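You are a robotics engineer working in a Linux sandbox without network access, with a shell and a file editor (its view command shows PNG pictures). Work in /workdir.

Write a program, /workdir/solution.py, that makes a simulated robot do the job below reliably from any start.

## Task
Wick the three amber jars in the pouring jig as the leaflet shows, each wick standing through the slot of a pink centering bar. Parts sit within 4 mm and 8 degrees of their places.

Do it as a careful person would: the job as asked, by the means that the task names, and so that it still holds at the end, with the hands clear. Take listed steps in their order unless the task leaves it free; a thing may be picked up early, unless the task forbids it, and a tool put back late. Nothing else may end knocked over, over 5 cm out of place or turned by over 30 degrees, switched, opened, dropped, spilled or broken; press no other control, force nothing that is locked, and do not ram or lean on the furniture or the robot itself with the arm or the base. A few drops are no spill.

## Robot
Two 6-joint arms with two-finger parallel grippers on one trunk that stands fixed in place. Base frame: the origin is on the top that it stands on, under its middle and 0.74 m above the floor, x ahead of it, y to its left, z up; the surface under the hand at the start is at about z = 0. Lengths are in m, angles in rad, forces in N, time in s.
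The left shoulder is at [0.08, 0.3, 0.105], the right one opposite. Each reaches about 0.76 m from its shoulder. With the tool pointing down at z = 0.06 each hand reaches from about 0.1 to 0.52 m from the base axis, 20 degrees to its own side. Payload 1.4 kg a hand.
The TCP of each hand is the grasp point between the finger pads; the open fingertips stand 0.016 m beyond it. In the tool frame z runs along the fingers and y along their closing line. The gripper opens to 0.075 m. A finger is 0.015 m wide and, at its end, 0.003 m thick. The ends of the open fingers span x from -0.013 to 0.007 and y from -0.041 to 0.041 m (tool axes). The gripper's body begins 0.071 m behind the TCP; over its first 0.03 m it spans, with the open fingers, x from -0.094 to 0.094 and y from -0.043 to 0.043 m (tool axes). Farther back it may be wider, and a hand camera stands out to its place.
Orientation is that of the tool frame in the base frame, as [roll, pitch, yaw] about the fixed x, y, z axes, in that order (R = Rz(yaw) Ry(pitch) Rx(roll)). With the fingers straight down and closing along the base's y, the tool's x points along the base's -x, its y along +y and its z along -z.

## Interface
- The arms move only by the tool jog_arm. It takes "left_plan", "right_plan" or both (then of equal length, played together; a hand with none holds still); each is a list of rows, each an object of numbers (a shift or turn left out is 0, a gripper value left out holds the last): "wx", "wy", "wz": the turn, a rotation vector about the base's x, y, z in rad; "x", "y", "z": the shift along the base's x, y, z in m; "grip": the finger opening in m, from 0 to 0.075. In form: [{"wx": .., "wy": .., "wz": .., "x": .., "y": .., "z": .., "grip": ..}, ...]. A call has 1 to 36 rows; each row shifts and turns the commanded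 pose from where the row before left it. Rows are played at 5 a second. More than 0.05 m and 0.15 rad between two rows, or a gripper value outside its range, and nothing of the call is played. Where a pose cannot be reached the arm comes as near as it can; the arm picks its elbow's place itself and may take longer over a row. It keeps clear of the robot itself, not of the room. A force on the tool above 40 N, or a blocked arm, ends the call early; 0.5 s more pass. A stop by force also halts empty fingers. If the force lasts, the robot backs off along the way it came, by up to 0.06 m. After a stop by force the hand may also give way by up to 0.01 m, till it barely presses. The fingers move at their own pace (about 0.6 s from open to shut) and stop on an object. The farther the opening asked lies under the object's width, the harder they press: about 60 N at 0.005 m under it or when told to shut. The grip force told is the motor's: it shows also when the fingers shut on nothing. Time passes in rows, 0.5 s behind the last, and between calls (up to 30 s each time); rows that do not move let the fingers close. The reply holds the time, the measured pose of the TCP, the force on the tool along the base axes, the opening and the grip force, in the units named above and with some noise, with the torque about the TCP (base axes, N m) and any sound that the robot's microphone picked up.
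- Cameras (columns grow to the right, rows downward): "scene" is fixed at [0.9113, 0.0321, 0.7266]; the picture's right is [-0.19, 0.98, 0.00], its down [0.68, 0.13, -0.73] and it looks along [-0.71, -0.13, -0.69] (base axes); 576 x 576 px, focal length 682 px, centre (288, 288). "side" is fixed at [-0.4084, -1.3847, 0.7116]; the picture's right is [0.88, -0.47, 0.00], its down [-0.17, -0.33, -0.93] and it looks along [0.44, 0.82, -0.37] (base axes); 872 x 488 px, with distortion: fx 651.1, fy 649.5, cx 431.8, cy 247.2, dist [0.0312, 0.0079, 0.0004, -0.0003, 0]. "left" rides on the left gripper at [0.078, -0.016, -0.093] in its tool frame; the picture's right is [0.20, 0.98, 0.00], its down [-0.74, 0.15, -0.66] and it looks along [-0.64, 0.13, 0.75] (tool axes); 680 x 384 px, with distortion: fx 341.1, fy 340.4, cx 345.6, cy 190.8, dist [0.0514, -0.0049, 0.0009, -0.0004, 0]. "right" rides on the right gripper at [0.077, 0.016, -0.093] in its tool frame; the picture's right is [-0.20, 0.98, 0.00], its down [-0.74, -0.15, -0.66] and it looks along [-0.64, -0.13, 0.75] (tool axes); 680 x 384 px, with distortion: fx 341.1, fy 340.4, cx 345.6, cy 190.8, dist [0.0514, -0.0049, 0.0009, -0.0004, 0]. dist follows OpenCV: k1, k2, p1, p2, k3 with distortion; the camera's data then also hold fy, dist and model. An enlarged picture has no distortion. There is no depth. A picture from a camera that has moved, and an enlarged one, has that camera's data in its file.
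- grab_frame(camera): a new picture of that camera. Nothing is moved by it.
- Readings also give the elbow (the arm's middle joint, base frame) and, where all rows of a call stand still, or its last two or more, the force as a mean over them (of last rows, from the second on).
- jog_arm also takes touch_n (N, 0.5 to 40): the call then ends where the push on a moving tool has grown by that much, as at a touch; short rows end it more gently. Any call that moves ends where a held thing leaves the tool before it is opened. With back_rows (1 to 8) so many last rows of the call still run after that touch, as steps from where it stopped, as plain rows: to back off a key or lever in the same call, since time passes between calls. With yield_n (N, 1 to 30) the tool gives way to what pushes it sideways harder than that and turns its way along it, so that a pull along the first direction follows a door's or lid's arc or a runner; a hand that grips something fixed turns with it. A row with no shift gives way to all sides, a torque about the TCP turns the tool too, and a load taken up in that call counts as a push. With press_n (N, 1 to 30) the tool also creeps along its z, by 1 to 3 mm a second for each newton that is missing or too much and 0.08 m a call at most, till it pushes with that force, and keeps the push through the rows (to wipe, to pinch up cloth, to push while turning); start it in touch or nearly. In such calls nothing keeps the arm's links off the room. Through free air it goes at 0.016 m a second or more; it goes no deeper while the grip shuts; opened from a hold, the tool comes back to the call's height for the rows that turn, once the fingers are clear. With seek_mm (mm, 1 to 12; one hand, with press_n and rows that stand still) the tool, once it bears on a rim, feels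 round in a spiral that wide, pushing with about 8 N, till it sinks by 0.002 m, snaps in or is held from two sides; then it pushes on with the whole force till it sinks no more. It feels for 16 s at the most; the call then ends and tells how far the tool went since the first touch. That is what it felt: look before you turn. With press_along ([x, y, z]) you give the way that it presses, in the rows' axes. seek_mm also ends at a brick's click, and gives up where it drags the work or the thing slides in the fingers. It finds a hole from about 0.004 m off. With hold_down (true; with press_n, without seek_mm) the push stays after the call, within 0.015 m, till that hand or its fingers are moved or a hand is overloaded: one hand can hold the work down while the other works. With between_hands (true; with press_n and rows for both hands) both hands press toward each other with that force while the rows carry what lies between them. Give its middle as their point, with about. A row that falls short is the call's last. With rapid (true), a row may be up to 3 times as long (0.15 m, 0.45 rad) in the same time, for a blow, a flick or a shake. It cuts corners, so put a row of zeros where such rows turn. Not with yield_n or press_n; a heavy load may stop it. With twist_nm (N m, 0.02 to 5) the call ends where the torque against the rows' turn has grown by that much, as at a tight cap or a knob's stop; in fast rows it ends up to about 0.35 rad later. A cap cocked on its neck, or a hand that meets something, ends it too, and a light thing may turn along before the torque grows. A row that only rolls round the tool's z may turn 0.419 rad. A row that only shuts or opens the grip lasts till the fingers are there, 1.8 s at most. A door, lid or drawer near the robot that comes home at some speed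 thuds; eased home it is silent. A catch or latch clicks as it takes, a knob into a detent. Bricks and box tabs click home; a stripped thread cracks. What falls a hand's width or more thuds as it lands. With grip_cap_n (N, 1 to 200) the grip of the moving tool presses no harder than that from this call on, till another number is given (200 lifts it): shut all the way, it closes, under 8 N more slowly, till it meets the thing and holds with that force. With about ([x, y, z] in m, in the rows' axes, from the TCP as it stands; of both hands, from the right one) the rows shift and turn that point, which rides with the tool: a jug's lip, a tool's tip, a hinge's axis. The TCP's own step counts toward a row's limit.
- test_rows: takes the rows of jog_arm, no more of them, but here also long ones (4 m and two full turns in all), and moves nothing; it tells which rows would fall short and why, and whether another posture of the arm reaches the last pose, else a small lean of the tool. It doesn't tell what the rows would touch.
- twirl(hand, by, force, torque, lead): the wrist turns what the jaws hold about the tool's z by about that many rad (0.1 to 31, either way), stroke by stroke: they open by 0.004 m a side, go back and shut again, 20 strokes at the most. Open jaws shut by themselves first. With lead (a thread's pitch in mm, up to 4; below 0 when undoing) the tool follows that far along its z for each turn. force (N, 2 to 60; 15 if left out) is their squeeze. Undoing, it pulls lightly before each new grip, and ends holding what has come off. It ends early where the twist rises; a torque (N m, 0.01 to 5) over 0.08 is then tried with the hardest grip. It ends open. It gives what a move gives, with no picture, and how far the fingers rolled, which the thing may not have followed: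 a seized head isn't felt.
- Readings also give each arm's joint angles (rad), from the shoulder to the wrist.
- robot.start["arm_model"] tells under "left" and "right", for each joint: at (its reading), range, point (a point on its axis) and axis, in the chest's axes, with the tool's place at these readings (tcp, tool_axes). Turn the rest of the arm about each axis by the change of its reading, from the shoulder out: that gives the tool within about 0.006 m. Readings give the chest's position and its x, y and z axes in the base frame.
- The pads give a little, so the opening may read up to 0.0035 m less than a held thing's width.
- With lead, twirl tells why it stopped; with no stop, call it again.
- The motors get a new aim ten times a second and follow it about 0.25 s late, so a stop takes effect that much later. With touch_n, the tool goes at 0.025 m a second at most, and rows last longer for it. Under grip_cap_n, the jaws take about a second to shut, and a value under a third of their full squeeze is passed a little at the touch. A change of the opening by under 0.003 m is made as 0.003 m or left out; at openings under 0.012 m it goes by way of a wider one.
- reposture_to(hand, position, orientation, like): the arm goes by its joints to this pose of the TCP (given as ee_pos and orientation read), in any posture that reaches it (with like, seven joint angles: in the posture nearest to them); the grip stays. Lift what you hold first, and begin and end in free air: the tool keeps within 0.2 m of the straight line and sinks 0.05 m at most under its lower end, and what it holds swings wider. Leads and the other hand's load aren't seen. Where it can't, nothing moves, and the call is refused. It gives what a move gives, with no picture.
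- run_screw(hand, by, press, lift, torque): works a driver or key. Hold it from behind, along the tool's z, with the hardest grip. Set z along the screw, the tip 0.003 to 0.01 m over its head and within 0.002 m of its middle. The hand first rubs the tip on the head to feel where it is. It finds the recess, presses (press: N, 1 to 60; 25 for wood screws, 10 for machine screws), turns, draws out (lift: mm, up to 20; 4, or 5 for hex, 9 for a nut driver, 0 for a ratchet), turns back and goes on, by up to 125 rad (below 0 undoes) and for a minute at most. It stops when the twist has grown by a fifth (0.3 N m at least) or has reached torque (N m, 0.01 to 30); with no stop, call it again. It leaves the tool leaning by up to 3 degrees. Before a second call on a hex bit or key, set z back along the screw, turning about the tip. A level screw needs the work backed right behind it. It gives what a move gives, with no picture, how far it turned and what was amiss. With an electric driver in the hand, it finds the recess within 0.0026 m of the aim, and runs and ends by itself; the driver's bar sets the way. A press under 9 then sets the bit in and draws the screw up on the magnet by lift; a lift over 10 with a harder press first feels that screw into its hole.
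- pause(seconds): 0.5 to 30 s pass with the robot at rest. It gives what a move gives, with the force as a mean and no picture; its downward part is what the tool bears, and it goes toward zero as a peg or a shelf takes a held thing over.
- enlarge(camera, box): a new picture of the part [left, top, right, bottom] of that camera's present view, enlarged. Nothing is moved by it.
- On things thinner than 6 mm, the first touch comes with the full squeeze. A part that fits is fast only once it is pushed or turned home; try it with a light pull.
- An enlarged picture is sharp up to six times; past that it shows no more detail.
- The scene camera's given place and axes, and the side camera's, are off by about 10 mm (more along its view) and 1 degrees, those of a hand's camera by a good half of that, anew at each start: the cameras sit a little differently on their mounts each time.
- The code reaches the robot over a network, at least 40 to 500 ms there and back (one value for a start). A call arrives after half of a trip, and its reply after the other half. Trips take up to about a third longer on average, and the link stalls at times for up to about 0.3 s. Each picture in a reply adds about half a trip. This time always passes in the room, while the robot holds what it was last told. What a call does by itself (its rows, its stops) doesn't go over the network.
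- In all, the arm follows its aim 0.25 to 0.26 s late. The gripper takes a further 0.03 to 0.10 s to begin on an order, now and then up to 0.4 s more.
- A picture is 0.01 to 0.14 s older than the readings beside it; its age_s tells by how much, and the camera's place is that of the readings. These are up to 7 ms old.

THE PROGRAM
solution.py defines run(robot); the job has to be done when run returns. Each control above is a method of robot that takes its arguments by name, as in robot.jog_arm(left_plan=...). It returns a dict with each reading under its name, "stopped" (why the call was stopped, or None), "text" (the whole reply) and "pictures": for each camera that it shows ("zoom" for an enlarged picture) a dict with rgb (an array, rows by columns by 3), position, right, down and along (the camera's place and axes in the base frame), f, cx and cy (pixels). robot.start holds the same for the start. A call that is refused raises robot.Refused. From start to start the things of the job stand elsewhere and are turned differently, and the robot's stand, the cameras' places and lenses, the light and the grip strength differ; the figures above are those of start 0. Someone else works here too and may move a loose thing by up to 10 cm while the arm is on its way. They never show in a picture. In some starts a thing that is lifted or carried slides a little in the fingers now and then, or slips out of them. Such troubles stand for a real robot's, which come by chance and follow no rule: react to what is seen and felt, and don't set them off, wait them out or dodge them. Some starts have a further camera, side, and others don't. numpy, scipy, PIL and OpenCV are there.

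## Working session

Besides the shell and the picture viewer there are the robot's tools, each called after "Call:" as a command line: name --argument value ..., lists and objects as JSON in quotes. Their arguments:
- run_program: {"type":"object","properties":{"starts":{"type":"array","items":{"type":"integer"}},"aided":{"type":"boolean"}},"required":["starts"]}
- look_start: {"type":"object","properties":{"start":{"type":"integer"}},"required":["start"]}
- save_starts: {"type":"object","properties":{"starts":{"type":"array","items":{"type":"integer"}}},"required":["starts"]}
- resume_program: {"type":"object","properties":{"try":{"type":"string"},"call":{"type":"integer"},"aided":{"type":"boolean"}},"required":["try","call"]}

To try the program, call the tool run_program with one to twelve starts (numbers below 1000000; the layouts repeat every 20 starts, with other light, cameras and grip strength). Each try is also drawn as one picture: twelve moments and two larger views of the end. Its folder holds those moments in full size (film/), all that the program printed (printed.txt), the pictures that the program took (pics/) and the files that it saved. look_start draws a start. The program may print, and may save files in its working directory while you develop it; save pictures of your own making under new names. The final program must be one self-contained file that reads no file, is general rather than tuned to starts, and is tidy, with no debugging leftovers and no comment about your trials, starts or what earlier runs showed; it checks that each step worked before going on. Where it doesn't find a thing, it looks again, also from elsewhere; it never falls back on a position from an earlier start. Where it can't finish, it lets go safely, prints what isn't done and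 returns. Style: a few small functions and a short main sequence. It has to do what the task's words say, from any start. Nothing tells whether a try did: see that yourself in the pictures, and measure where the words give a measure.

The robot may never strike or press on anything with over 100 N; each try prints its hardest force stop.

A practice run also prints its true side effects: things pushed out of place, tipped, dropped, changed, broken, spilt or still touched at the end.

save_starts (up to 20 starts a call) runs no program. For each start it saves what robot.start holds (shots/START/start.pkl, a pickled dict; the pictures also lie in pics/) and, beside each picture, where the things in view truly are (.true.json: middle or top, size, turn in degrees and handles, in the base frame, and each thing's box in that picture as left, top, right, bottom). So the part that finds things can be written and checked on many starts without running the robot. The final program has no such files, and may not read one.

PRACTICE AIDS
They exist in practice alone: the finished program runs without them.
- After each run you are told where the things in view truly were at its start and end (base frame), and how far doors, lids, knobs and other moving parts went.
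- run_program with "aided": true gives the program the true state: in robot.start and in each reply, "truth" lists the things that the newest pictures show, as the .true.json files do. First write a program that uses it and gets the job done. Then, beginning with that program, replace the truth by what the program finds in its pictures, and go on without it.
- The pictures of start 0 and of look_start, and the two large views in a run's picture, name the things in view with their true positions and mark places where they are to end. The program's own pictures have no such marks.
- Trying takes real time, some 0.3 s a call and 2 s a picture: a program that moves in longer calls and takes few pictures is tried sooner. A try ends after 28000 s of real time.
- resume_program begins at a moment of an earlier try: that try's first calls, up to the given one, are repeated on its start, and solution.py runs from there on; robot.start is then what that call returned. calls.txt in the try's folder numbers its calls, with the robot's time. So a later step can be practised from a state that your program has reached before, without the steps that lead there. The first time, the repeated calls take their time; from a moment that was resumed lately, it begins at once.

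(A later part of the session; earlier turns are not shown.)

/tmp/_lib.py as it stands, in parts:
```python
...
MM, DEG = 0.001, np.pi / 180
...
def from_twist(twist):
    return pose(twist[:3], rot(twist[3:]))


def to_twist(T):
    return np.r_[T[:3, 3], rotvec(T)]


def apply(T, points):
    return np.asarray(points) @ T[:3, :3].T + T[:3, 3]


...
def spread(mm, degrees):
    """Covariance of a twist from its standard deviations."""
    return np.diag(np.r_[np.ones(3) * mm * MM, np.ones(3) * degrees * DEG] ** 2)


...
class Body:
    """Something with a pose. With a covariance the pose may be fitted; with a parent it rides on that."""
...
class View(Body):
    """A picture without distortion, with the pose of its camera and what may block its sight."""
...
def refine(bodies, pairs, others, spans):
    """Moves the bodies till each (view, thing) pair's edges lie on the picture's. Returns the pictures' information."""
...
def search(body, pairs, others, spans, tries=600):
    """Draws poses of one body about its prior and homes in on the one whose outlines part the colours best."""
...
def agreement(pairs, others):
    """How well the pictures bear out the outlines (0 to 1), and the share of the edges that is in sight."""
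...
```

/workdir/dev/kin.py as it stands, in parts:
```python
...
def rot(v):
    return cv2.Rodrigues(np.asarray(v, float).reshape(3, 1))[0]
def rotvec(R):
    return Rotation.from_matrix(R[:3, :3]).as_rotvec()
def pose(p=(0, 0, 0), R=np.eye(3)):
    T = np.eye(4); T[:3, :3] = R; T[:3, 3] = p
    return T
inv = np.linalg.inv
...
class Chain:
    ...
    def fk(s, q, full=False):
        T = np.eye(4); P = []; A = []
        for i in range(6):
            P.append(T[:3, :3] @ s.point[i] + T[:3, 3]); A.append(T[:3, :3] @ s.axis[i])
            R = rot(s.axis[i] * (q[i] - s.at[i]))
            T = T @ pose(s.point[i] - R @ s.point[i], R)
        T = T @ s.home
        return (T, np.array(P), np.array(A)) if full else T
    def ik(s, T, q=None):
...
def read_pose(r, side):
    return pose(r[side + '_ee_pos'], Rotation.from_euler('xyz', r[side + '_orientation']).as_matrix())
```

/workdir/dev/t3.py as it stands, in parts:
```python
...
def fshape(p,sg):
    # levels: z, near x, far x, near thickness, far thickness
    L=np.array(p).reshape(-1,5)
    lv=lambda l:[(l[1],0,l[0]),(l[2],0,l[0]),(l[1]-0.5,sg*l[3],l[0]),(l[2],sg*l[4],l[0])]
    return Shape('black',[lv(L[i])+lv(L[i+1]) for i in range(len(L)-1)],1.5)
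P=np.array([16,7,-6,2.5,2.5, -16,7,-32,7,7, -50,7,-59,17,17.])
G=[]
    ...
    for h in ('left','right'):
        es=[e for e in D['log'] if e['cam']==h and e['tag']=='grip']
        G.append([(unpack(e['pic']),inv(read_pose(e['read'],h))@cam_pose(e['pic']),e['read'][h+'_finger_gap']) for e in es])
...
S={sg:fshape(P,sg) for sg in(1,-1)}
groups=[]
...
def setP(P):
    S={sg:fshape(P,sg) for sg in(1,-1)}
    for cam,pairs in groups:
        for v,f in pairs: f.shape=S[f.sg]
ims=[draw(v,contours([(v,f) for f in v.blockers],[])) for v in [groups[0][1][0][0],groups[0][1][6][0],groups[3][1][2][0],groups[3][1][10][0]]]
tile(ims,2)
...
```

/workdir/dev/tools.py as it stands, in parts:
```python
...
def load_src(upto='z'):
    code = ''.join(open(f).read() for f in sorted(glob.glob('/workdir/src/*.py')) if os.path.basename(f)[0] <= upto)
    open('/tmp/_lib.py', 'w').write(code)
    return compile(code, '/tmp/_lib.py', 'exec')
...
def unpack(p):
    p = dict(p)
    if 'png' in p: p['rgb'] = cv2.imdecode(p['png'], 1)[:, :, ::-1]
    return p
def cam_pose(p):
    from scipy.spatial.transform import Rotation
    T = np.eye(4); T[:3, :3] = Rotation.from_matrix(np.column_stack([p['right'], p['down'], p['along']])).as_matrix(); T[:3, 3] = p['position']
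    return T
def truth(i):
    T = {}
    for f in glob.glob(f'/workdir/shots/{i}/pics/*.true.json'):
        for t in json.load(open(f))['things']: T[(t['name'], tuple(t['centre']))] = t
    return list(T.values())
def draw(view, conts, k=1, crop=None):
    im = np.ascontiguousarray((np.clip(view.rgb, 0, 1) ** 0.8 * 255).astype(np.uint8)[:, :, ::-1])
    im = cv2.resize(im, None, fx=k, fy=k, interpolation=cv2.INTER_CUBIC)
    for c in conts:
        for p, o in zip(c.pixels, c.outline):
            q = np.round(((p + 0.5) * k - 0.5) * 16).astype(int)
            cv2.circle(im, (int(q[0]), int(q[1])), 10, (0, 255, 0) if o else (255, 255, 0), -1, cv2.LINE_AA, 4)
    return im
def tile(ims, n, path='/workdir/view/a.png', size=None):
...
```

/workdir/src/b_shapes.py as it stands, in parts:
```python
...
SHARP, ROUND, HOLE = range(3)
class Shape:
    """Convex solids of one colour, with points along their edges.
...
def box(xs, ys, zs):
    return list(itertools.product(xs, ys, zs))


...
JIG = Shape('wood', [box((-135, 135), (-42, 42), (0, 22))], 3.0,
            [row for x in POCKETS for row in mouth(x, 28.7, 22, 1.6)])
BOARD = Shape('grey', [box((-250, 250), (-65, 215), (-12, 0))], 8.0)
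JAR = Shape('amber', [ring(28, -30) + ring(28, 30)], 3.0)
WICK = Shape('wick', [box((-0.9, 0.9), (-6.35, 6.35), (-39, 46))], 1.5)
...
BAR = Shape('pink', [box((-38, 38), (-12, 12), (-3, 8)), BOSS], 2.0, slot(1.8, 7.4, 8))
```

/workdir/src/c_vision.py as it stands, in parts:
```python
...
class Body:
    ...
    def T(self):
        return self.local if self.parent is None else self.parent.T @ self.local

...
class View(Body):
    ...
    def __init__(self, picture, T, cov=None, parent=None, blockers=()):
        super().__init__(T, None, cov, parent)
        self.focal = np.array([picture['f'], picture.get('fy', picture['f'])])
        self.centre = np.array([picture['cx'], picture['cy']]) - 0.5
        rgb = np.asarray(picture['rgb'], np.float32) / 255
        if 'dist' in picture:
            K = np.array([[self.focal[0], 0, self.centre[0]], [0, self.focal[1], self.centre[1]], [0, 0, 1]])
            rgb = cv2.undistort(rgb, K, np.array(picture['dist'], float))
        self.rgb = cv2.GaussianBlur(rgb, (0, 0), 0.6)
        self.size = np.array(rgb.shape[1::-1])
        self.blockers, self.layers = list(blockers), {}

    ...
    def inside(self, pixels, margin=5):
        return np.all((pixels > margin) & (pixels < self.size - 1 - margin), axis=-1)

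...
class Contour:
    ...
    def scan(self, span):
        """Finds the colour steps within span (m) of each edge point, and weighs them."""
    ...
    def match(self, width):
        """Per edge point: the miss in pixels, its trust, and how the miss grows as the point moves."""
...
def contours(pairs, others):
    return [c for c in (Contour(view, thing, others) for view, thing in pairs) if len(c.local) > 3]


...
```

View /workdir/view/a.png

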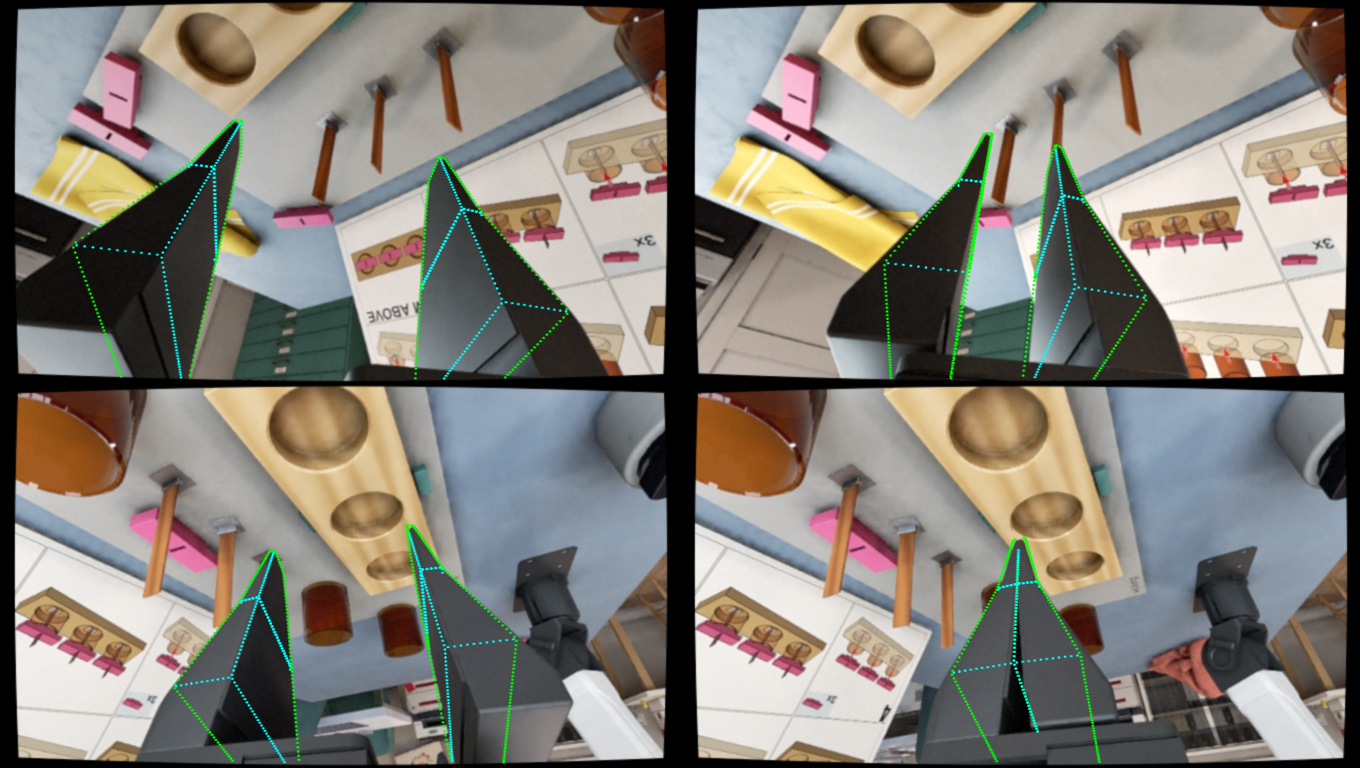

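```bash
cd /workdir; python3 - <<'EOF'
s=open('src/c_vision.py').read()
s=s.replace("""            rgb = cv2.undistort(rgb, K, np.array(picture['dist'], float))
""","""            rgb = cv2.undistort(rgb, K, np.array(picture['dist'], float))
        self.border = np.array([20, 10] if 'dist' in picture else [0, 0])
""")
s=s.replace("np.all((pixels > margin) & (pixels < self.size - 1 - margin), axis=-1)","np.all((pixels > self.border + margin) & (pixels < self.size - 1 - self.border - margin), axis=-1)")
open('src/c_vision.py','w').write(s)
EOF
cd dev; python3 - <<'EOF'
s=open('t3.py').read()
s=s.replace("    return Shape('black',[lv(L[i])+lv(L[i+1]) for i in range(len(L)-1)],1.5)","""    S=Shape('black',[lv(L[i])+lv(L[i+1]) for i in range(len(L)-1)],1.5)
    e=S.edges; S.edges=e[((abs(e[:,5])>0.3)|(e[:,2]>0.012))&(e[:,2]>-0.05)]
    return S""")
s=s.replace("(l[2],sg*l[4],l[0])","(l[2],sg*l[3],l[0])").replace("l[1]-0.5","l[1]")
s=s.replace("P=np.array([16,7,-6,2.5,2.5, -16,7,-32,7,7, -50,7,-59,17,17.])","P=np.array([16,5,-8,2.5,2.5, -16,8,-31,7,7, -55,11,-58,18,18.])")
i=s.index("ims=[draw")
s=s[:i]+'''
def coords(P,X,sg):
    L=P.reshape(-1,5); X=X/MM
    i=(X[:,2]<L[1,0]).astype(int); s=(X[:,2]-L[i,0])/(L[i+1,0]-L[i,0])
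    l=L[i]*(1-s[:,None])+L[i+1]*s[:,None]
    return i,s,(X[:,0]-l[:,1])/(l[:,2]-l[:,1]),sg*X[:,1]/l[:,3]
def place(P,co,sg):
    i,s,u,v=co; L=P.reshape(-1,5); l=L[i]*(1-s[:,None])+L[i+1]*s[:,None]
    return np.c_[l[:,1]+u*(l[:,2]-l[:,1]),sg*v*l[:,3],l[:,0]]*MM
for it in range(12):
    n=len(P); H=np.eye(n+1)/3**2; b=np.zeros(n+1); H[10,10]=1e4;H[0,0]=0.01; st=[]; rms=[]
    for cam,pairs in groups:
        A=np.zeros((n+7,n+7)); g=np.zeros(n+7)
        for c in contours(pairs,[]):
            c.scan((2 if it<6 else 1)*MM); miss,tr,pts,gain=c.match(0.4); sg=c.thing.sg
            co=coords(P,c.local,sg); X0=place(P,co,sg)
            J=np.column_stack([np.sum((place(P+np.eye(n)[k],co,sg)-X0)*gain,1) for k in range(n)]+[gain[:,1]*sg*MM*0])
            R,o=cam.T[:3,:3],cam.T[:3,3]
            J=np.c_[J,-gain@R,-np.cross(pts-o,gain)@R]
            w=tr/(tr+0.15)/4*np.where(c.outline,1,0.3); A+=J.T@(J*w[:,None]); g+=J.T@(miss*w); rms.append(np.sqrt((miss**2*w).sum()/w.sum()))
        A[-6:,-6:]+=inv(cam.cov); g[-6:]-=inv(cam.cov)@to_twist(inv(cam.prior)@cam.local)
        Ci=inv(A[-6:,-6:]); H+=A[:-6,:-6]-A[:-6,-6:]@Ci@A[-6:,:-6]; b+=g[:-6]-A[:-6,-6:]@Ci@g[-6:]; st.append((Ci,A[-6:,:-6],g[-6:]))
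    d=np.linalg.solve(H,b)*1.0; P=P+d[:n]
    for (cam,_),(Ci,B,g) in zip(groups,st): cam.local=cam.local@from_twist(Ci@(g-B@d))
    setP(P)
    if it%3==2: print(P.reshape(-1,5)[:,:4].ravel(),np.mean(rms))
vs=[groups[0][1][0][0],groups[0][1][6][0],groups[3][1][2][0],groups[3][1][10][0]]
ims=[draw(v,contours([(v,f) for f in v.blockers],[]),2)[200:600,300:1050] for v in vs]
tile(ims,2)
D=np.array([np.r_[(c.T[:3,3]-c.prior[:3,3])*1000,to_twist(inv(c.prior)@c.T)[3:]/DEG] for c,_ in groups])
print(D[4::2].mean(0),D[5::2].mean(0),D[4:].std(0)); print(D[:4]); print(D[[8,9,22,23]])
'''
open('t3.py','w').write(s)
EOF
time python3 t3.py
```

```text
[] [-8.34  3.69  1.  ] [ 1.59 -0.19 -0.44] (np.float64(0.6413085352669727), 0.9472704714640199)
[] [-8.4  -2.85  3.3 ] [ 1.58  0.77 -0.48] (np.float64(0.5651225678953965), 0.9475327920049968)
[] [ 1.57 -2.75 -7.65] [ 1.73 -0.63 -0.59] (np.float64(0.6525334607632406), 0.9478787878787879)
[] [ 2.26  0.22 -8.44] [2.48 0.47 0.58] (np.float64(0.5959606963692364), 0.9489858635525507)
[ 13.67   6.56  -5.12   2.69 -16.08   8.83 -27.21   6.4  -55.    12.38 -51.33  19.14] 0.9176660368974983
[ 13.63   6.64  -5.06   2.68 -16.18   8.92 -27.2    6.39 -55.    12.23 -51.3   19.35] 0.90661966767229
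[ 13.52   6.74  -4.99   2.68 -15.98   8.82 -26.97   6.44 -55.    11.87 -51.27  19.73] 0.7018801847034365
[ 13.51   6.75  -4.97   2.68 -15.94   8.8  -26.92   6.46 -55.    11.76 -51.27  19.85] 0.6997837706507192
[-0.31  0.42  0.04  0.02 -0.25 -0.6 ] [ 0.29 -1.4   0.9   0.04  0.21  0.39] [5.01 3.61 5.51 0.35 0.32 0.6 ]
[[-5.31  4.21 -1.01  0.87 -0.54 -0.17]
 [-4.92 -3.37  1.41  0.62  1.16 -0.59]
 [ 5.41 -2.3  -9.04  0.63 -1.   -0.53]
 [ 5.9  -0.13 -9.76  1.43  0.79  0.5 ]]
[[-3.4   1.91  0.17 -0.14 -0.09 -0.48]
 [-3.72 -1.03  3.34 -0.32  0.35 -0.23]
 [ 6.01 -3.8  -7.7  -0.16 -0.49 -0.85]
 [ 6.94  1.59 -7.37  0.33  0.35  0.7 ]]
real	0m15.865s
user	0m14.338s
sys	0m1.889s
```

View /workdir/view/a.png

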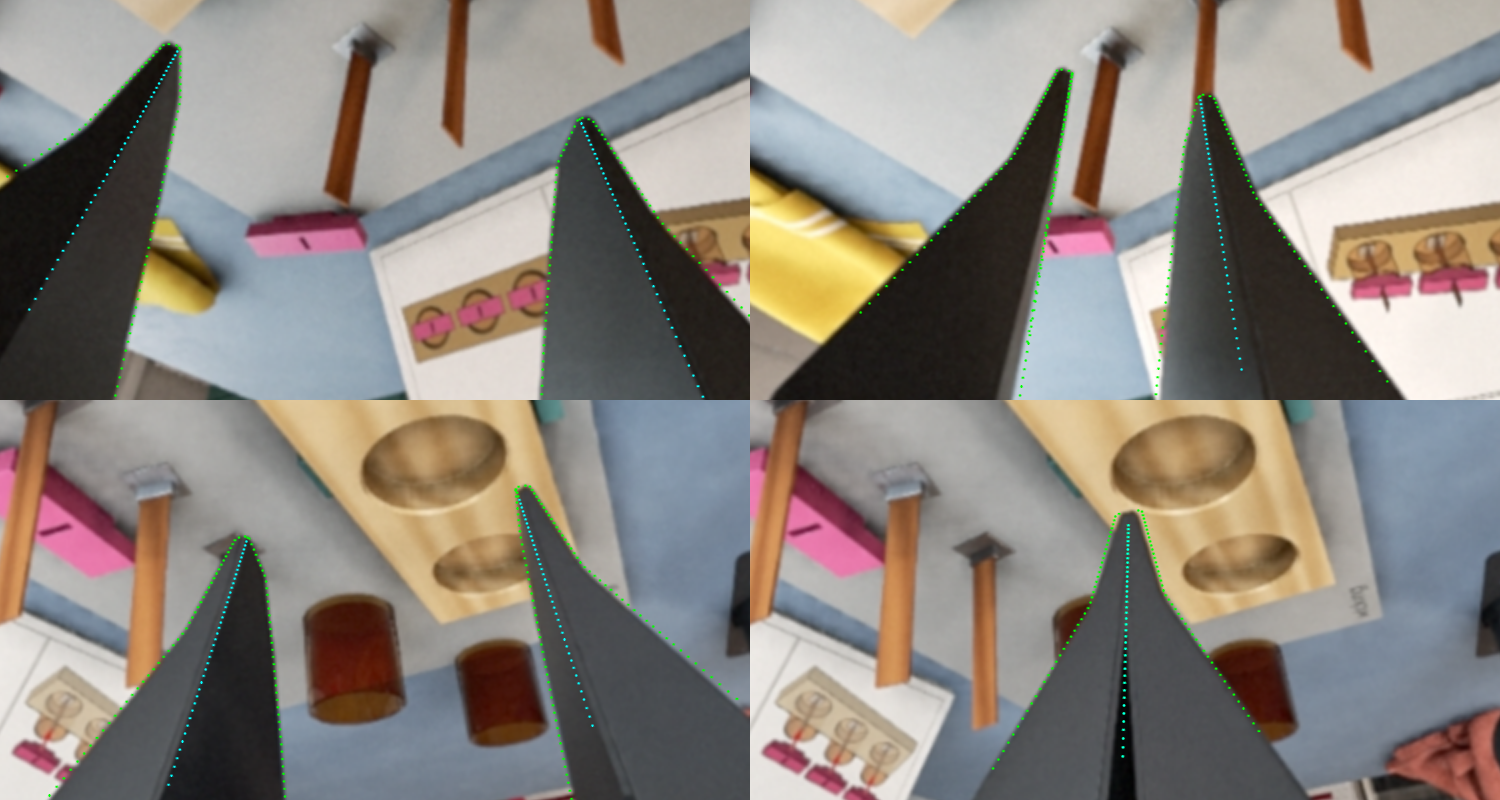

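```bash
cd /workdir/dev; python3 - <<'EOF'
s=open('t3.py').read()
s=s.replace("reshape(-1,5)","reshape(-1,6)")
s=s.replace("[(l[1],0,l[0]),(l[2],0,l[0]),","[(l[1],sg*l[4],l[0]),(l[2],sg*l[5],l[0]),")
s=s.replace("P=np.array([16,5,-8,2.5,2.5, -16,8,-31,7,7, -55,11,-58,18,18.])","P=np.array([13.5,6.75,-5,2.6,0,0, -16,8.8,-27,6.4,0,0, -55,11.8,-51,19.8,2,2.])")
s=s.replace("return i,s,(X[:,0]-l[:,1])/(l[:,2]-l[:,1]),sg*X[:,1]/l[:,3]","u=(X[:,0]-l[:,1])/(l[:,2]-l[:,1]); y0=l[:,4]*(1-u)+l[:,5]*u\n    return i,s,u,(sg*X[:,1]-y0)/(l[:,3]-y0)")
s=s.replace("sg*v*l[:,3],","sg*(v*l[:,3]+(1-v)*(l[:,4]*(1-u)+l[:,5]*u)),")
s=s.replace("H[10,10]=1e4","H[12,12]=1e4").replace("[:,:4].ravel()",".ravel()")
s=s.replace("e=S.edges; S.edges=e[((abs(e[:,5])>0.3)|(e[:,2]>0.012))&(e[:,2]>-0.05)]","e=S.edges; S.edges=e[((abs(e[:,5])>0.3)|(e[:,2]>0.012))&(e[:,2]>-0.05)&(e[:,12]==SHARP)]")
s=s.replace("w=tr/(tr+0.15)/4*np.where(c.outline,1,0.3)","w=tr/(tr+0.15)/4*np.where(c.outline,1,0.2)*(3 if len(pairs)>2 else 1)")
s=s.replace("range(12)","range(15)")
s+='''
for cam,pairs in groups[:4]:
    o=[]
    for k in range(0,12,2):
        c=Body(cam.T,None,spread(3,0.001)); v=pairs[k][0]; v.parent=c; refine([c],pairs[k:k+2],[],[1,1]); o.append((c.T[:3,3]-cam.T[:3,3])*1000); v.parent=cam
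    print(np.array(o).ravel())
'''
open('t3.py','w').write(s)
EOF
time python3 t3.py | tail -n +7
```

```text
[ 13.05   6.78  -5.4    2.64  -0.16  -0.05 -14.28   7.43 -28.61   7.06   0.5    0.67 -55.     8.28 -65.54  23.32   2.8    3.34] 0.47594770695895494
[ 13.04   6.78  -5.36   2.64  -0.16  -0.05 -14.17   7.37 -28.53   7.08   0.51   0.66 -55.     8.08 -65.68  23.53   2.98   3.38] 0.46907647135075936
[ 13.02   6.79  -5.33   2.64  -0.16  -0.06 -14.14   7.36 -28.5    7.09   0.51   0.66 -55.     8.04 -65.74  23.57   3.04   3.39] 0.468647826885112
[-0.49  0.16 -0.19  0.04 -0.17 -0.15] [ 0.22 -1.33  0.77  0.01  0.21 -0.04] [5.35 3.57 5.5  0.29 0.3  0.31]
[[-4.52  2.84  0.36  0.08 -0.06  0.01]
 [-4.41 -1.39  2.84 -0.11  0.38 -0.76]
 [ 6.71 -3.8  -7.04 -0.39 -0.55 -0.12]
 [ 7.69  1.33 -7.73  0.21  0.41  0.09]]
[[-3.93  1.35 -0.2   0.01  0.13 -0.12]
 [-4.12 -0.52  3.03 -0.22  0.15 -0.64]
 [ 6.3  -4.33 -7.7  -0.34 -0.36 -0.24]
 [ 7.3   1.72 -7.43  0.13  0.37  0.16]]
[ 0.14 -0.02 -0.18  0.01 -0.03 -0.05 -0.08 -0.04 -0.   -0.63  0.07  0.61 -1.2   0.2   1.32  3.88 -0.75 -3.74]
[ 0.21 -0.03 -0.21  0.1   0.01 -0.15  0.05  0.02 -0.23 -0.37 -0.03  0.12 -0.93 -0.17  0.88  4.2   0.97 -4.08]
[ 0.24 -0.02 -0.28  0.   -0.03 -0.07 -0.05 -0.03 -0.15 -0.84  0.18  0.87 -1.53  0.37  1.69  4.67 -1.4  -4.4 ]
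[ 0.3  -0.   -0.23  0.04  0.   -0.01  0.11  0.06 -0.35 -0.76 -0.14  0.8  -1.32 -0.26  1.32  4.23  0.96 -3.96]
real	0m17.278s
user	0m16.041s
sys	0m1.651s
```

```bash
cd /workdir/dev; sed -i "s/e\['tag'\]=='grip'\]/e['tag']=='grip'][:5]/; s/range(0,12,2)/range(0,10,2)/; s/groups\[3\]\[1\]\[10\]/groups[3][1][8]/" t3.py; python3 t3.py | tail -n +9
```

```text
[ 13.27   6.61  -5.32   2.82  -0.06   0.03 -13.4    6.72 -28.14   7.53   0.77   0.72 -55.     7.03 -66.28  24.71   3.44   3.56] 0.31571316461161536
[-0.49 -0.27 -0.2   0.02 -0.01 -0.11] [ 0.17 -0.68  0.78 -0.01 -0.04 -0.06] [5.4  3.57 5.49 0.29 0.22 0.31]
[[-4.38  2.13  0.24  0.01  0.21 -0.04]
 [-4.23 -0.65  2.74 -0.22  0.1  -0.74]
 [ 6.93 -4.82 -6.98 -0.54 -0.2  -0.16]
 [ 8.    2.23 -7.7   0.06  0.11  0.13]]
[[-3.91  1.11 -0.26 -0.    0.21 -0.09]
 [-4.24 -0.09  2.98 -0.19 -0.02 -0.68]
 [ 6.36 -5.   -7.56 -0.43 -0.14 -0.22]
 [ 7.33  2.33 -7.36  0.07  0.16  0.15]]
[-0.09 -0.    0.08 -0.11 -0.01  0.17 -0.03 -0.02  0.1  -0.21  0.03  0.31 -0.11  0.04  0.17]
[-0.   -0.01  0.01 -0.02 -0.    0.05  0.11  0.01 -0.12  0.05  0.02 -0.13  0.28  0.05 -0.43]
[-0.01  0.    0.03 -0.12  0.01  0.19  0.02 -0.03 -0.05 -0.33  0.08  0.46 -0.16  0.05  0.22]
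[ 0.06 -0.    0.02 -0.06 -0.01  0.17  0.2   0.06 -0.3  -0.22 -0.05  0.34  0.12  0.02 -0.25]
```

```bash
cd /workdir; cat >> src/b_shapes.py <<'EOF'
def finger(side):
    levels = [(13.3, 6.6, -5.3, 0, 2.8), (-13.4, 6.7, -28.1, 0.75, 7.5), (-55, 7, -66.3, 3.5, 24.7), (-72, 8, -82, 3, 26)]
    cuts = [box((near, far), (side * inner, side * outer), (z,)) for z, near, far, inner, outer in levels]
    shape = Shape('black', [a + b for a, b in zip(cuts, cuts[1:])], 1.5)
    height, steep, kind = shape.edges[:, 2], np.abs(shape.edges[:, 5]) > 0.3, shape.edges[:, 12]
    shape.edges = shape.edges[(steep | (height > 0.012)) & (height > -0.05) & (kind == SHARP)]
    return shape


FINGERS = {side: finger(side) for side in (1, -1)}
PALM = Shape('black', [box((-90, 16), (-64, 64), (-100, -66)), box((-75, -10), (-35, 35), (-175, -100))], 100)


EOF
cd dev; cat > t4.py <<'EOF'
from tools import *
exec(load_src('c'))
import kin
OUT=[]; ims=[]
for run in ('004_start2','004_start9'):
    D=pickle.load(open(f'../runs/{run}/log.pkl','rb'))
    j=[t for t in D['start']['truth'] if t['name']=='pouring jig'][0]['centre']
    Tj=pose([j[0],j[1],0.012],rot([0,0,-np.pi/2])); jig,board=Body(Tj,JIG),Body(Tj,BOARD)
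    things=[jig]
    for t in truth(int(run[9:])):
        sh={'amber jar':JAR,'wooden wick':WICK,'centering bar':BAR}.get(t['name'])
        if sh: things.append(Body(pose(t['centre'],rot([0,0,t['yaw']*DEG])),sh))
    for h in ('left','right'):
        es=[e for e in D['log'] if e['cam']==h and e['tag']=='grip'][:5]
        cam=Body(inv(kin.read_pose(es[0]['read'],h))@cam_pose(es[0]['pic']),None,spread(5,0.35)); pairs=[]
        for e in es:
            fs=[Body(pose([0,sg*e['read'][h+'_finger_gap']/2,0]),FINGERS[sg]) for sg in(1,-1)]
            v=View(unpack(e['pic']),np.eye(4),parent=cam,blockers=fs); pairs+=[(v,f) for f in fs]
        search(cam,pairs,[],[4,3,2,1,1]); refine([cam],pairs,[],[2,1,1])
        for n,e in enumerate([e for e in D['log'] if e['cam']==h and e['tag']=='cal']):
            M=kin.read_pose(e['read'],h)
            tool=Body(M,None,spread(7,3))
            bl=[Body(pose([0,sg*0.0375,0]),FINGERS[sg],parent=tool) for sg in(1,-1)]+[Body(np.eye(4),PALM,parent=tool)]
            v=View(unpack(e['pic']),cam.T,parent=tool,blockers=bl)
            search(tool,[(v,t) for t in things],things,[10,7,5,3,2])
            wk=[(v,t) for t in things if t.shape is WICK]
            I=refine([tool],[(v,jig),(v,board)]+wk,things,[6,3,2,1])
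            a=agreement([(v,jig)],things); sd=np.sqrt(np.diag(inv(I+inv(tool.cov))))
            d=np.r_[(tool.T[:3,3]-M[:3,3])*1000,rotvec(tool.T[:3,:3]@M[:3,:3].T)/DEG]
            if n<7: print(run[4:],h,n,d,np.array(a),'sd %.2f %.2f'%(sd[:3].max()*1000,sd[3:].max()/DEG))
            OUT.append(dict(run=run,h=h,M=M,T=tool.T,q=np.array(e['read'][h+'_joint angles'])[kin.JOINTS],I=I,a=a,start=D['start'],F=e['read'][h+'_contact_force']))
            if n==2: ims.append(draw(v,contours([(v,t) for t in things+[board]],things)))
pickle.dump(OUT,open('cal.pkl','wb')); tile(ims,2)
print(np.sort([o['a'][0] for o in OUT])[:12])
EOF
time python3 t4.py
```

```text
start2 left 0 [ 5.63  9.94 -4.48  3.57  0.17  0.23] [0.52 0.82] sd 0.37 0.09
start2 left 1 [ 3.02  8.37 -5.3   3.26  0.95  0.28] [0.51 0.72] sd 0.24 0.08
start2 left 2 [ 3.65  9.18 -2.82  3.32  0.61  0.25] [0.55 0.79] sd 0.26 0.08
start2 left 3 [ 4.37  9.6  -3.28  3.49  0.63  0.3 ] [0.55 0.87] sd 0.19 0.07
start2 left 4 [ 6.32  9.71 -7.53  3.43  0.5   0.45] [0.58 1.  ] sd 0.23 0.08
start2 left 5 [ 3.2   8.16 -4.46  3.45  0.67  0.02] [0.54 0.88] sd 0.28 0.08
start2 left 6 [ 6.49  9.61 -4.39  3.51  0.33  0.23] [0.58 0.98] sd 0.27 0.09
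start2 right 0 [  7.1  -10.59  -7.76  -3.31   1.08  -1.64] [0.69 1.  ] sd 0.30 0.09
start2 right 1 [ 1.24 -4.86 -3.07 -1.92  2.59 -1.76] [0.75 0.99] sd 0.27 0.11
start2 right 2 [ 4.45 -9.02 -3.14 -2.93  1.19 -1.52] [0.68 0.89] sd 0.23 0.09
start2 right 3 [  5.8  -10.58  -6.4   -2.99   1.51  -1.6 ] [0.69 0.95] sd 0.20 0.09
start2 right 4 [ 0.51 -7.58 -5.14 -2.82  2.18 -1.52] [0.65 1.  ] sd 0.26 0.07
start2 right 5 [ 1.83 -9.19 -5.81 -2.48  1.95 -1.7 ] [0.66 0.95] sd 0.25 0.08
start2 right 6 [ 1.09 -5.57 -3.69 -2.19  2.34 -1.47] [0.71 0.99] sd 0.28 0.11
start9 left 0 [12.24 20.86 -8.48  6.19  2.37 -2.18] [0.55 0.77] sd 0.40 0.09
start9 left 1 [ 15.53  23.47 -11.55   7.04   2.26  -2.13] [0.66 1.  ] sd 0.17 0.08
start9 left 2 [ 8.69 15.99 -7.32  4.93  3.07 -2.29] [0.47 0.99] sd 0.19 0.07
start9 left 3 [  7.92  16.06 -11.76   5.48   3.37  -2.54] [0.44 0.73] sd 0.24 0.07
start9 left 4 [ 8.37 16.94 -7.47  5.18  3.38 -2.26] [0.54 0.79] sd 0.25 0.07
start9 left 5 [ 9.4  17.72 -8.7   5.08  3.01 -2.02] [0.52 0.87] sd 0.19 0.08
start9 left 6 [ 11.92  20.6  -14.26   6.34   2.4   -2.24] [0.59 1.  ] sd 0.23 0.08
start9 right 0 [-3.56 -3.22 -4.37 -0.27  2.07 -3.11] [0.6  0.76] sd 0.25 0.09
start9 right 1 [ 0.99 -6.13 -6.41 -0.94  1.87 -3.2 ] [0.6  0.99] sd 0.30 0.08
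start9 right 2 [ 0.61 -6.69 -7.67 -0.71  2.19 -2.54] [0.65 1.  ] sd 0.16 0.08
start9 right 3 [-2.36 -5.05 -5.17 -0.59  1.49 -3.58] [0.63 0.67] sd 0.36 0.11
start9 right 4 [-2.   -4.92 -3.96 -1.19  1.63 -3.51] [0.62 0.97] sd 0.42 0.10
start9 right 5 [ 1.89 -6.68 -8.42 -1.48  2.25 -2.61] [0.6 1. ] sd 0.30 0.09
start9 right 6 [-0.88 -1.95 -1.75  0.39  2.23 -3.03] [0.71 0.99] sd 0.29 0.10
[0.41 0.44 0.47 0.48 0.49 0.5  0.5  0.51 0.51 0.51 0.51 0.51]
real	0m58.110s
user	0m57.634s
sys	0m1.325s
```

View /workdir/view/a.png

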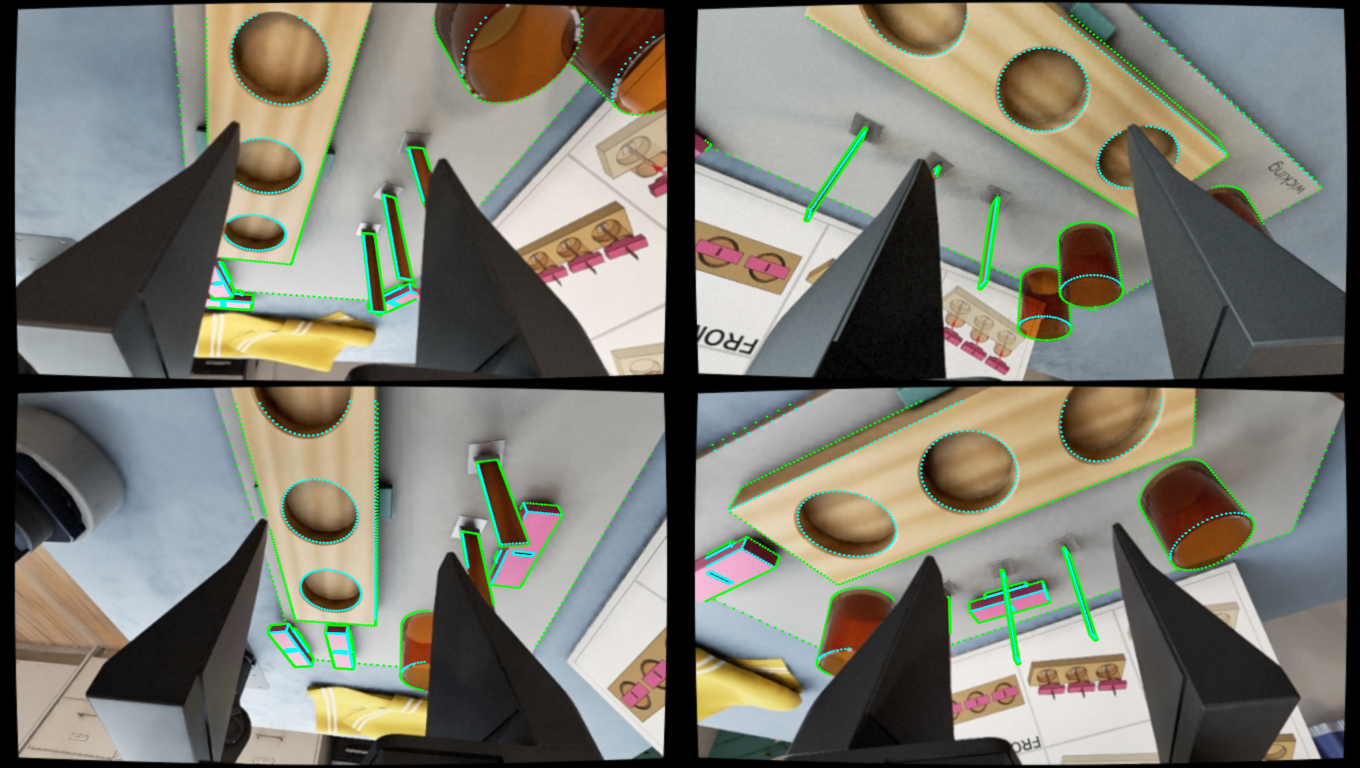

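```bash
cd /workdir/dev; cat > t5.py <<'EOF'
from tools import *
exec(load_src('a'))
import kin
from scipy.optimize import least_squares
O=pickle.load(open('cal.pkl','rb'))
def grav(c,q):
    F,P,A=c.fk(q,True)
    pts=[(P[1]+P[2])/2,(P[2]+P[3])/2,P[4],apply(F,[-0.02,0,-0.11])]; m=[1.0,0.9,0.7,0.9]; first=[1,2,3,5]
    return np.array([sum(mm*9.8*np.cross(p-P[j],-Z)@A[j] for p,mm,f in zip(pts,m,first) if f>=j) for j in range(6)])
for run in ('004_start2','004_start9'):
  for h in ('left','right'):
    S=[o for o in O if o['run']==run and o['h']==h]; c=kin.Chain(S[0]['start'],h)
    Q=np.array([c.ik(o['M'],o['q'])[0] for o in S]); G=np.array([grav(c,q) for q in Q])
    DQ=np.array([c.ik(o['T'],o['q'])[0] for o in S])-Q
    dirn=np.sign(np.diff(np.vstack([Q[:1],Q]),axis=0))
    print(run,h,'read-q',np.abs(Q-[o['q'] for o in S]).max().round(4),'dq mean',DQ.mean(0)/DEG,'sd',DQ.std(0)/DEG)
    for name,mask in [('off',[1,0,0,0,0]),('off+mount',[1,1,0,0,0]),('+grav',[1,1,1,0,0]),('+gravsign',[1,1,1,1,0]),('+dir',[1,1,1,0,1]),('all',[1,1,1,1,1])]:
        def res(x,out=False):
            p=x.reshape(5,6)*np.array(mask)[:,None]; r=[]
            for o,q,g,d in zip(S,Q,G,dirn):
                T=c.fk(q+p[0]*DEG+p[2]*DEG*g+p[3]*DEG*np.tanh(g/0.05)+p[4]*DEG*d)@from_twist(p[1]*[MM,MM,MM,DEG,DEG,DEG])
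                r.append(to_twist(inv(T)@o['T'])/[MM,MM,MM,DEG,DEG,DEG])
            r=np.array(r)
            return r if out else np.r_[(r/[.5,.5,.5,.15,.15,.15]).ravel(),x/np.repeat([4,1,2,1,1],6)]
        x=least_squares(res,np.zeros(30)).x
        print('   ',name,res(x,True).std(0), x[12:] if name=='all' else '')
EOF
python3 t5.py
```

```text
004_start2 left read-q 0.0024 dq mean [-0.73  2.02 -1.72  2.78  1.65 -0.84] sd [0.3  0.4  0.97 0.69 0.2  0.27]
    off [1.47 1.03 1.5  0.14 0.21 0.11] 
    off+mount [1.17 1.1  1.2  0.14 0.22 0.11] 
    +grav [0.98 0.98 0.75 0.15 0.26 0.11] 
    +gravsign [0.98 0.98 0.75 0.15 0.26 0.11] 
    +dir [0.87 0.78 0.76 0.15 0.24 0.12] 
    all [0.86 0.78 0.76 0.15 0.24 0.12] [ 0.   -0.05  0.73 -0.01  1.01 -0.02  0.    0.1  -0.28  0.66  0.04 -0.16 -0.12 -0.05 -0.06 -0.02 -0.01 -0.02]
004_start2 right read-q 0.0041 dq mean [-1.19  1.93 -1.26  2.44  0.64  0.26] sd [0.4  0.25 0.51 0.48 0.25 0.43]
    off [1.05 1.69 1.43 0.19 0.21 0.1 ] 
    off+mount [1.09 1.58 1.27 0.18 0.2  0.11] 
    +grav [0.78 1.25 0.79 0.22 0.19 0.11] 
    +gravsign [0.77 1.23 0.78 0.21 0.2  0.11] 
    +dir [0.84 1.03 0.75 0.22 0.19 0.11] 
    all [0.83 1.03 0.75 0.22 0.19 0.11] [-0.   -0.05  0.42  0.8   0.53 -0.52 -0.    0.12 -0.22  1.54  0.01 -0.07 -0.11 -0.04 -0.02  0.02  0.01 -0.03]
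004_start9 left read-q 0.0063 dq mean [-3.    3.62 -2.31  5.2  -0.28 -5.27] sd [0.61 0.62 1.33 0.97 0.53 0.58]
    off [2.28 2.11 2.31 0.32 0.39 0.13] 
    off+mount [1.87 2.03 1.79 0.3  0.35 0.14] 
    +grav [1.72 1.95 1.31 0.29 0.39 0.14] 
    +gravsign [1.72 1.95 1.31 0.29 0.39 0.15] 
    +dir [1.69 1.95 1.33 0.29 0.39 0.12] 
    all [1.68 1.95 1.33 0.29 0.39 0.13] [-0.   -0.06  0.83  0.07  2.07  0.36  0.    0.18 -0.32  0.6  -0.02 -0.29 -0.02  0.    0.04  0.04  0.03 -0.08]
004_start9 right read-q 0.0032 dq mean [-1.24  0.35  0.99  0.53 -1.12  1.81] sd [0.22 0.14 0.39 0.23 0.16 0.22]
    off [1.04 1.19 1.02 0.19 0.23 0.21] 
    off+mount [0.9  1.03 1.11 0.21 0.23 0.21] 
    +grav [0.78 0.9  0.9  0.15 0.15 0.2 ] 
    +gravsign [0.77 0.9  0.9  0.15 0.15 0.2 ] 
    +dir [0.78 0.83 0.92 0.15 0.15 0.2 ] 
    all [0.77 0.82 0.92 0.15 0.15 0.2 ] [ 0.    0.09  0.29  0.5   0.21 -0.18 -0.   -0.02 -0.05 -0.04 -0.03  0.09 -0.04 -0.03 -0.04 -0.01 -0.05 -0.04]
```

```bash
cd /workdir/dev; cat > t6.py <<'EOF'
from tools import *
exec(load_src('a'))
import kin
O=pickle.load(open('cal.pkl','rb'))
exec(open('t5.py').read().split("O=pickle")[1].split("\n",1)[1].split("for run")[0])
U=np.array([MM]*3+[DEG]*3)
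def feats(c,q):
    F,P,A=c.fk(q,True); p=F[:3,3]
    J=np.vstack([np.cross(A,p-P).T,A.T])
    sk=lambda r:np.vstack([np.cross(np.eye(3),r).T,np.eye(3)])
    R=F[:3,:3]; tr=np.vstack([np.eye(3),np.zeros((3,3))])
    g=grav(c,q); dq=q-np.array([0,0.2,1.6,1.2,1.57,0])
    from scipy.linalg import block_diag
    Rl=[]; T=np.eye(3)
    for i in range(6): T=T@rot(c.axis[i]*(q[i]-c.at[i])); Rl.append(T)
    return dict(off=J*3*DEG,mount=block_diag(R*MM,R*0.3*DEG),base=np.c_[tr*5*MM,sk(p-P[0])*DEG],grav=J*g*DEG,scale=J*dq*DEG,
       quad=J*dq**2*DEG,linkt=np.hstack([tr@r for r in Rl[:5]])*2*MM,linkr=np.hstack([sk(p-P[i])@Rl[i] for i in range(5)])*0.5*DEG,
       tool=block_diag(R*5*MM,R*2*DEG), world=np.diag([5*MM]*3+[2*DEG]*3))
for names in (['off','mount'],['off','mount','base'],['off','mount','grav'],['off','mount','scale'],['off','mount','linkt'],['off','mount','linkr'],['off','tool'],['off','mount','world'],['off','mount','base','grav'],['off','mount','base','scale'],['off','mount','base','grav','scale'],['off','mount','base','grav','scale','quad'],['off','mount','base','grav','scale','linkt','linkr']):
  out=[]
  for run in ('004_start2','004_start9'):
    for h in ('left','right'):
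        S=[o for o in O if o['run']==run and o['h']==h]; c=kin.Chain(S[0]['start'],h)
        Q=np.array([c.ik(o['M'],o['q'])[0] for o in S])
        q0=np.mean([c.ik(o['T'],o['q'])[0] for o in S],0)-Q.mean(0)
        F=np.array([np.hstack([feats(c,q+q0)[n] for n in names])/U[:,None] for q in Q])
        y=np.array([np.r_[o['T'][:3,3]-c.fk(q+q0)[:3,3],rotvec(o['T'][:3,:3]@c.fk(q+q0)[:3,:3].T)]/U for o,q in zip(S,Q)])
        w=1/np.array([.4]*3+[.12]*3); e=[]
        for k in range(len(S)):
            m=np.arange(len(S))!=k; A=(F[m]*w[:,None]).reshape(-1,F.shape[2])
            x=np.linalg.solve(A.T@A+np.eye(A.shape[1]),A.T@(y[m]*w).ravel()); e.append(y[k]-F[k]@x)
        e=np.array(e); out+=[np.sqrt((e[:,:3]**2).mean()),np.sqrt((e[:,3:]**2).mean())]
        if names==['off','mount','base','grav','scale']: print('      base',x[12:15]*5,x[15:18],'grav',x[18:24],'scale',x[24:30])
  print(np.array(out),names[1:])
EOF
python3 t6.py
```

```text
[1.27 0.18 1.46 0.18 2.11 0.3  1.11 0.23] ['mount']
[0.53 0.13 0.48 0.14 0.48 0.16 0.43 0.14] ['mount', 'base']
[1.04 0.2  1.09 0.21 1.95 0.33 0.97 0.19] ['mount', 'grav']
[1.09 0.22 1.11 0.22 2.02 0.34 1.03 0.2 ] ['mount', 'scale']
[0.96 0.16 1.05 0.19 1.5  0.19 0.91 0.22] ['mount', 'linkt']
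[1.18 0.19 1.42 0.2  1.82 0.26 1.06 0.23] ['mount', 'linkr']
[1.28 0.18 1.47 0.18 2.12 0.3  1.11 0.23] ['tool']
[0.7  0.14 0.57 0.16 0.64 0.17 0.81 0.17] ['mount', 'world']
[0.51 0.11 0.47 0.11 0.46 0.14 0.43 0.12] ['mount', 'base', 'grav']
[0.55 0.12 0.49 0.12 0.47 0.14 0.45 0.13] ['mount', 'base', 'scale']
      base [10.89 -0.59 -1.59] [ 0.18 -0.66 -0.09] grav [ 0.   -0.02  0.34  0.46  1.13 -0.09] scale [-0.11  0.3  -0.13  0.39  0.03  0.03]
      base [11.24  0.67 -3.87] [-0.18 -0.59  0.11] grav [ 0.   -0.02  0.2   0.48  1.   -0.72] scale [-0.18  0.09 -0.19  0.13 -0.19 -0.04]
      base [21.67  0.44 -4.84] [ 0.37 -0.62 -0.29] grav [ 0.    0.01  0.23  0.43  1.04 -0.77] scale [-0.34 -0.04 -0.23  0.02 -0.22 -0.02]
      base [ 6.85 -3.64 -2.49] [-0.4  -1.22  0.08] grav [ 0.    0.07  0.05  0.64  0.82 -0.83] scale [-0.3  -0.28  0.03  0.46 -0.38 -0.08]
[0.53 0.1  0.48 0.12 0.46 0.14 0.44 0.12] ['mount', 'base', 'grav', 'scale']
[0.54 0.11 0.5  0.12 0.5  0.14 0.4  0.12] ['mount', 'base', 'grav', 'scale', 'quad']
[0.55 0.11 0.45 0.11 0.5  0.12 0.47 0.12] ['mount', 'base', 'grav', 'scale', 'linkt', 'linkr']
```

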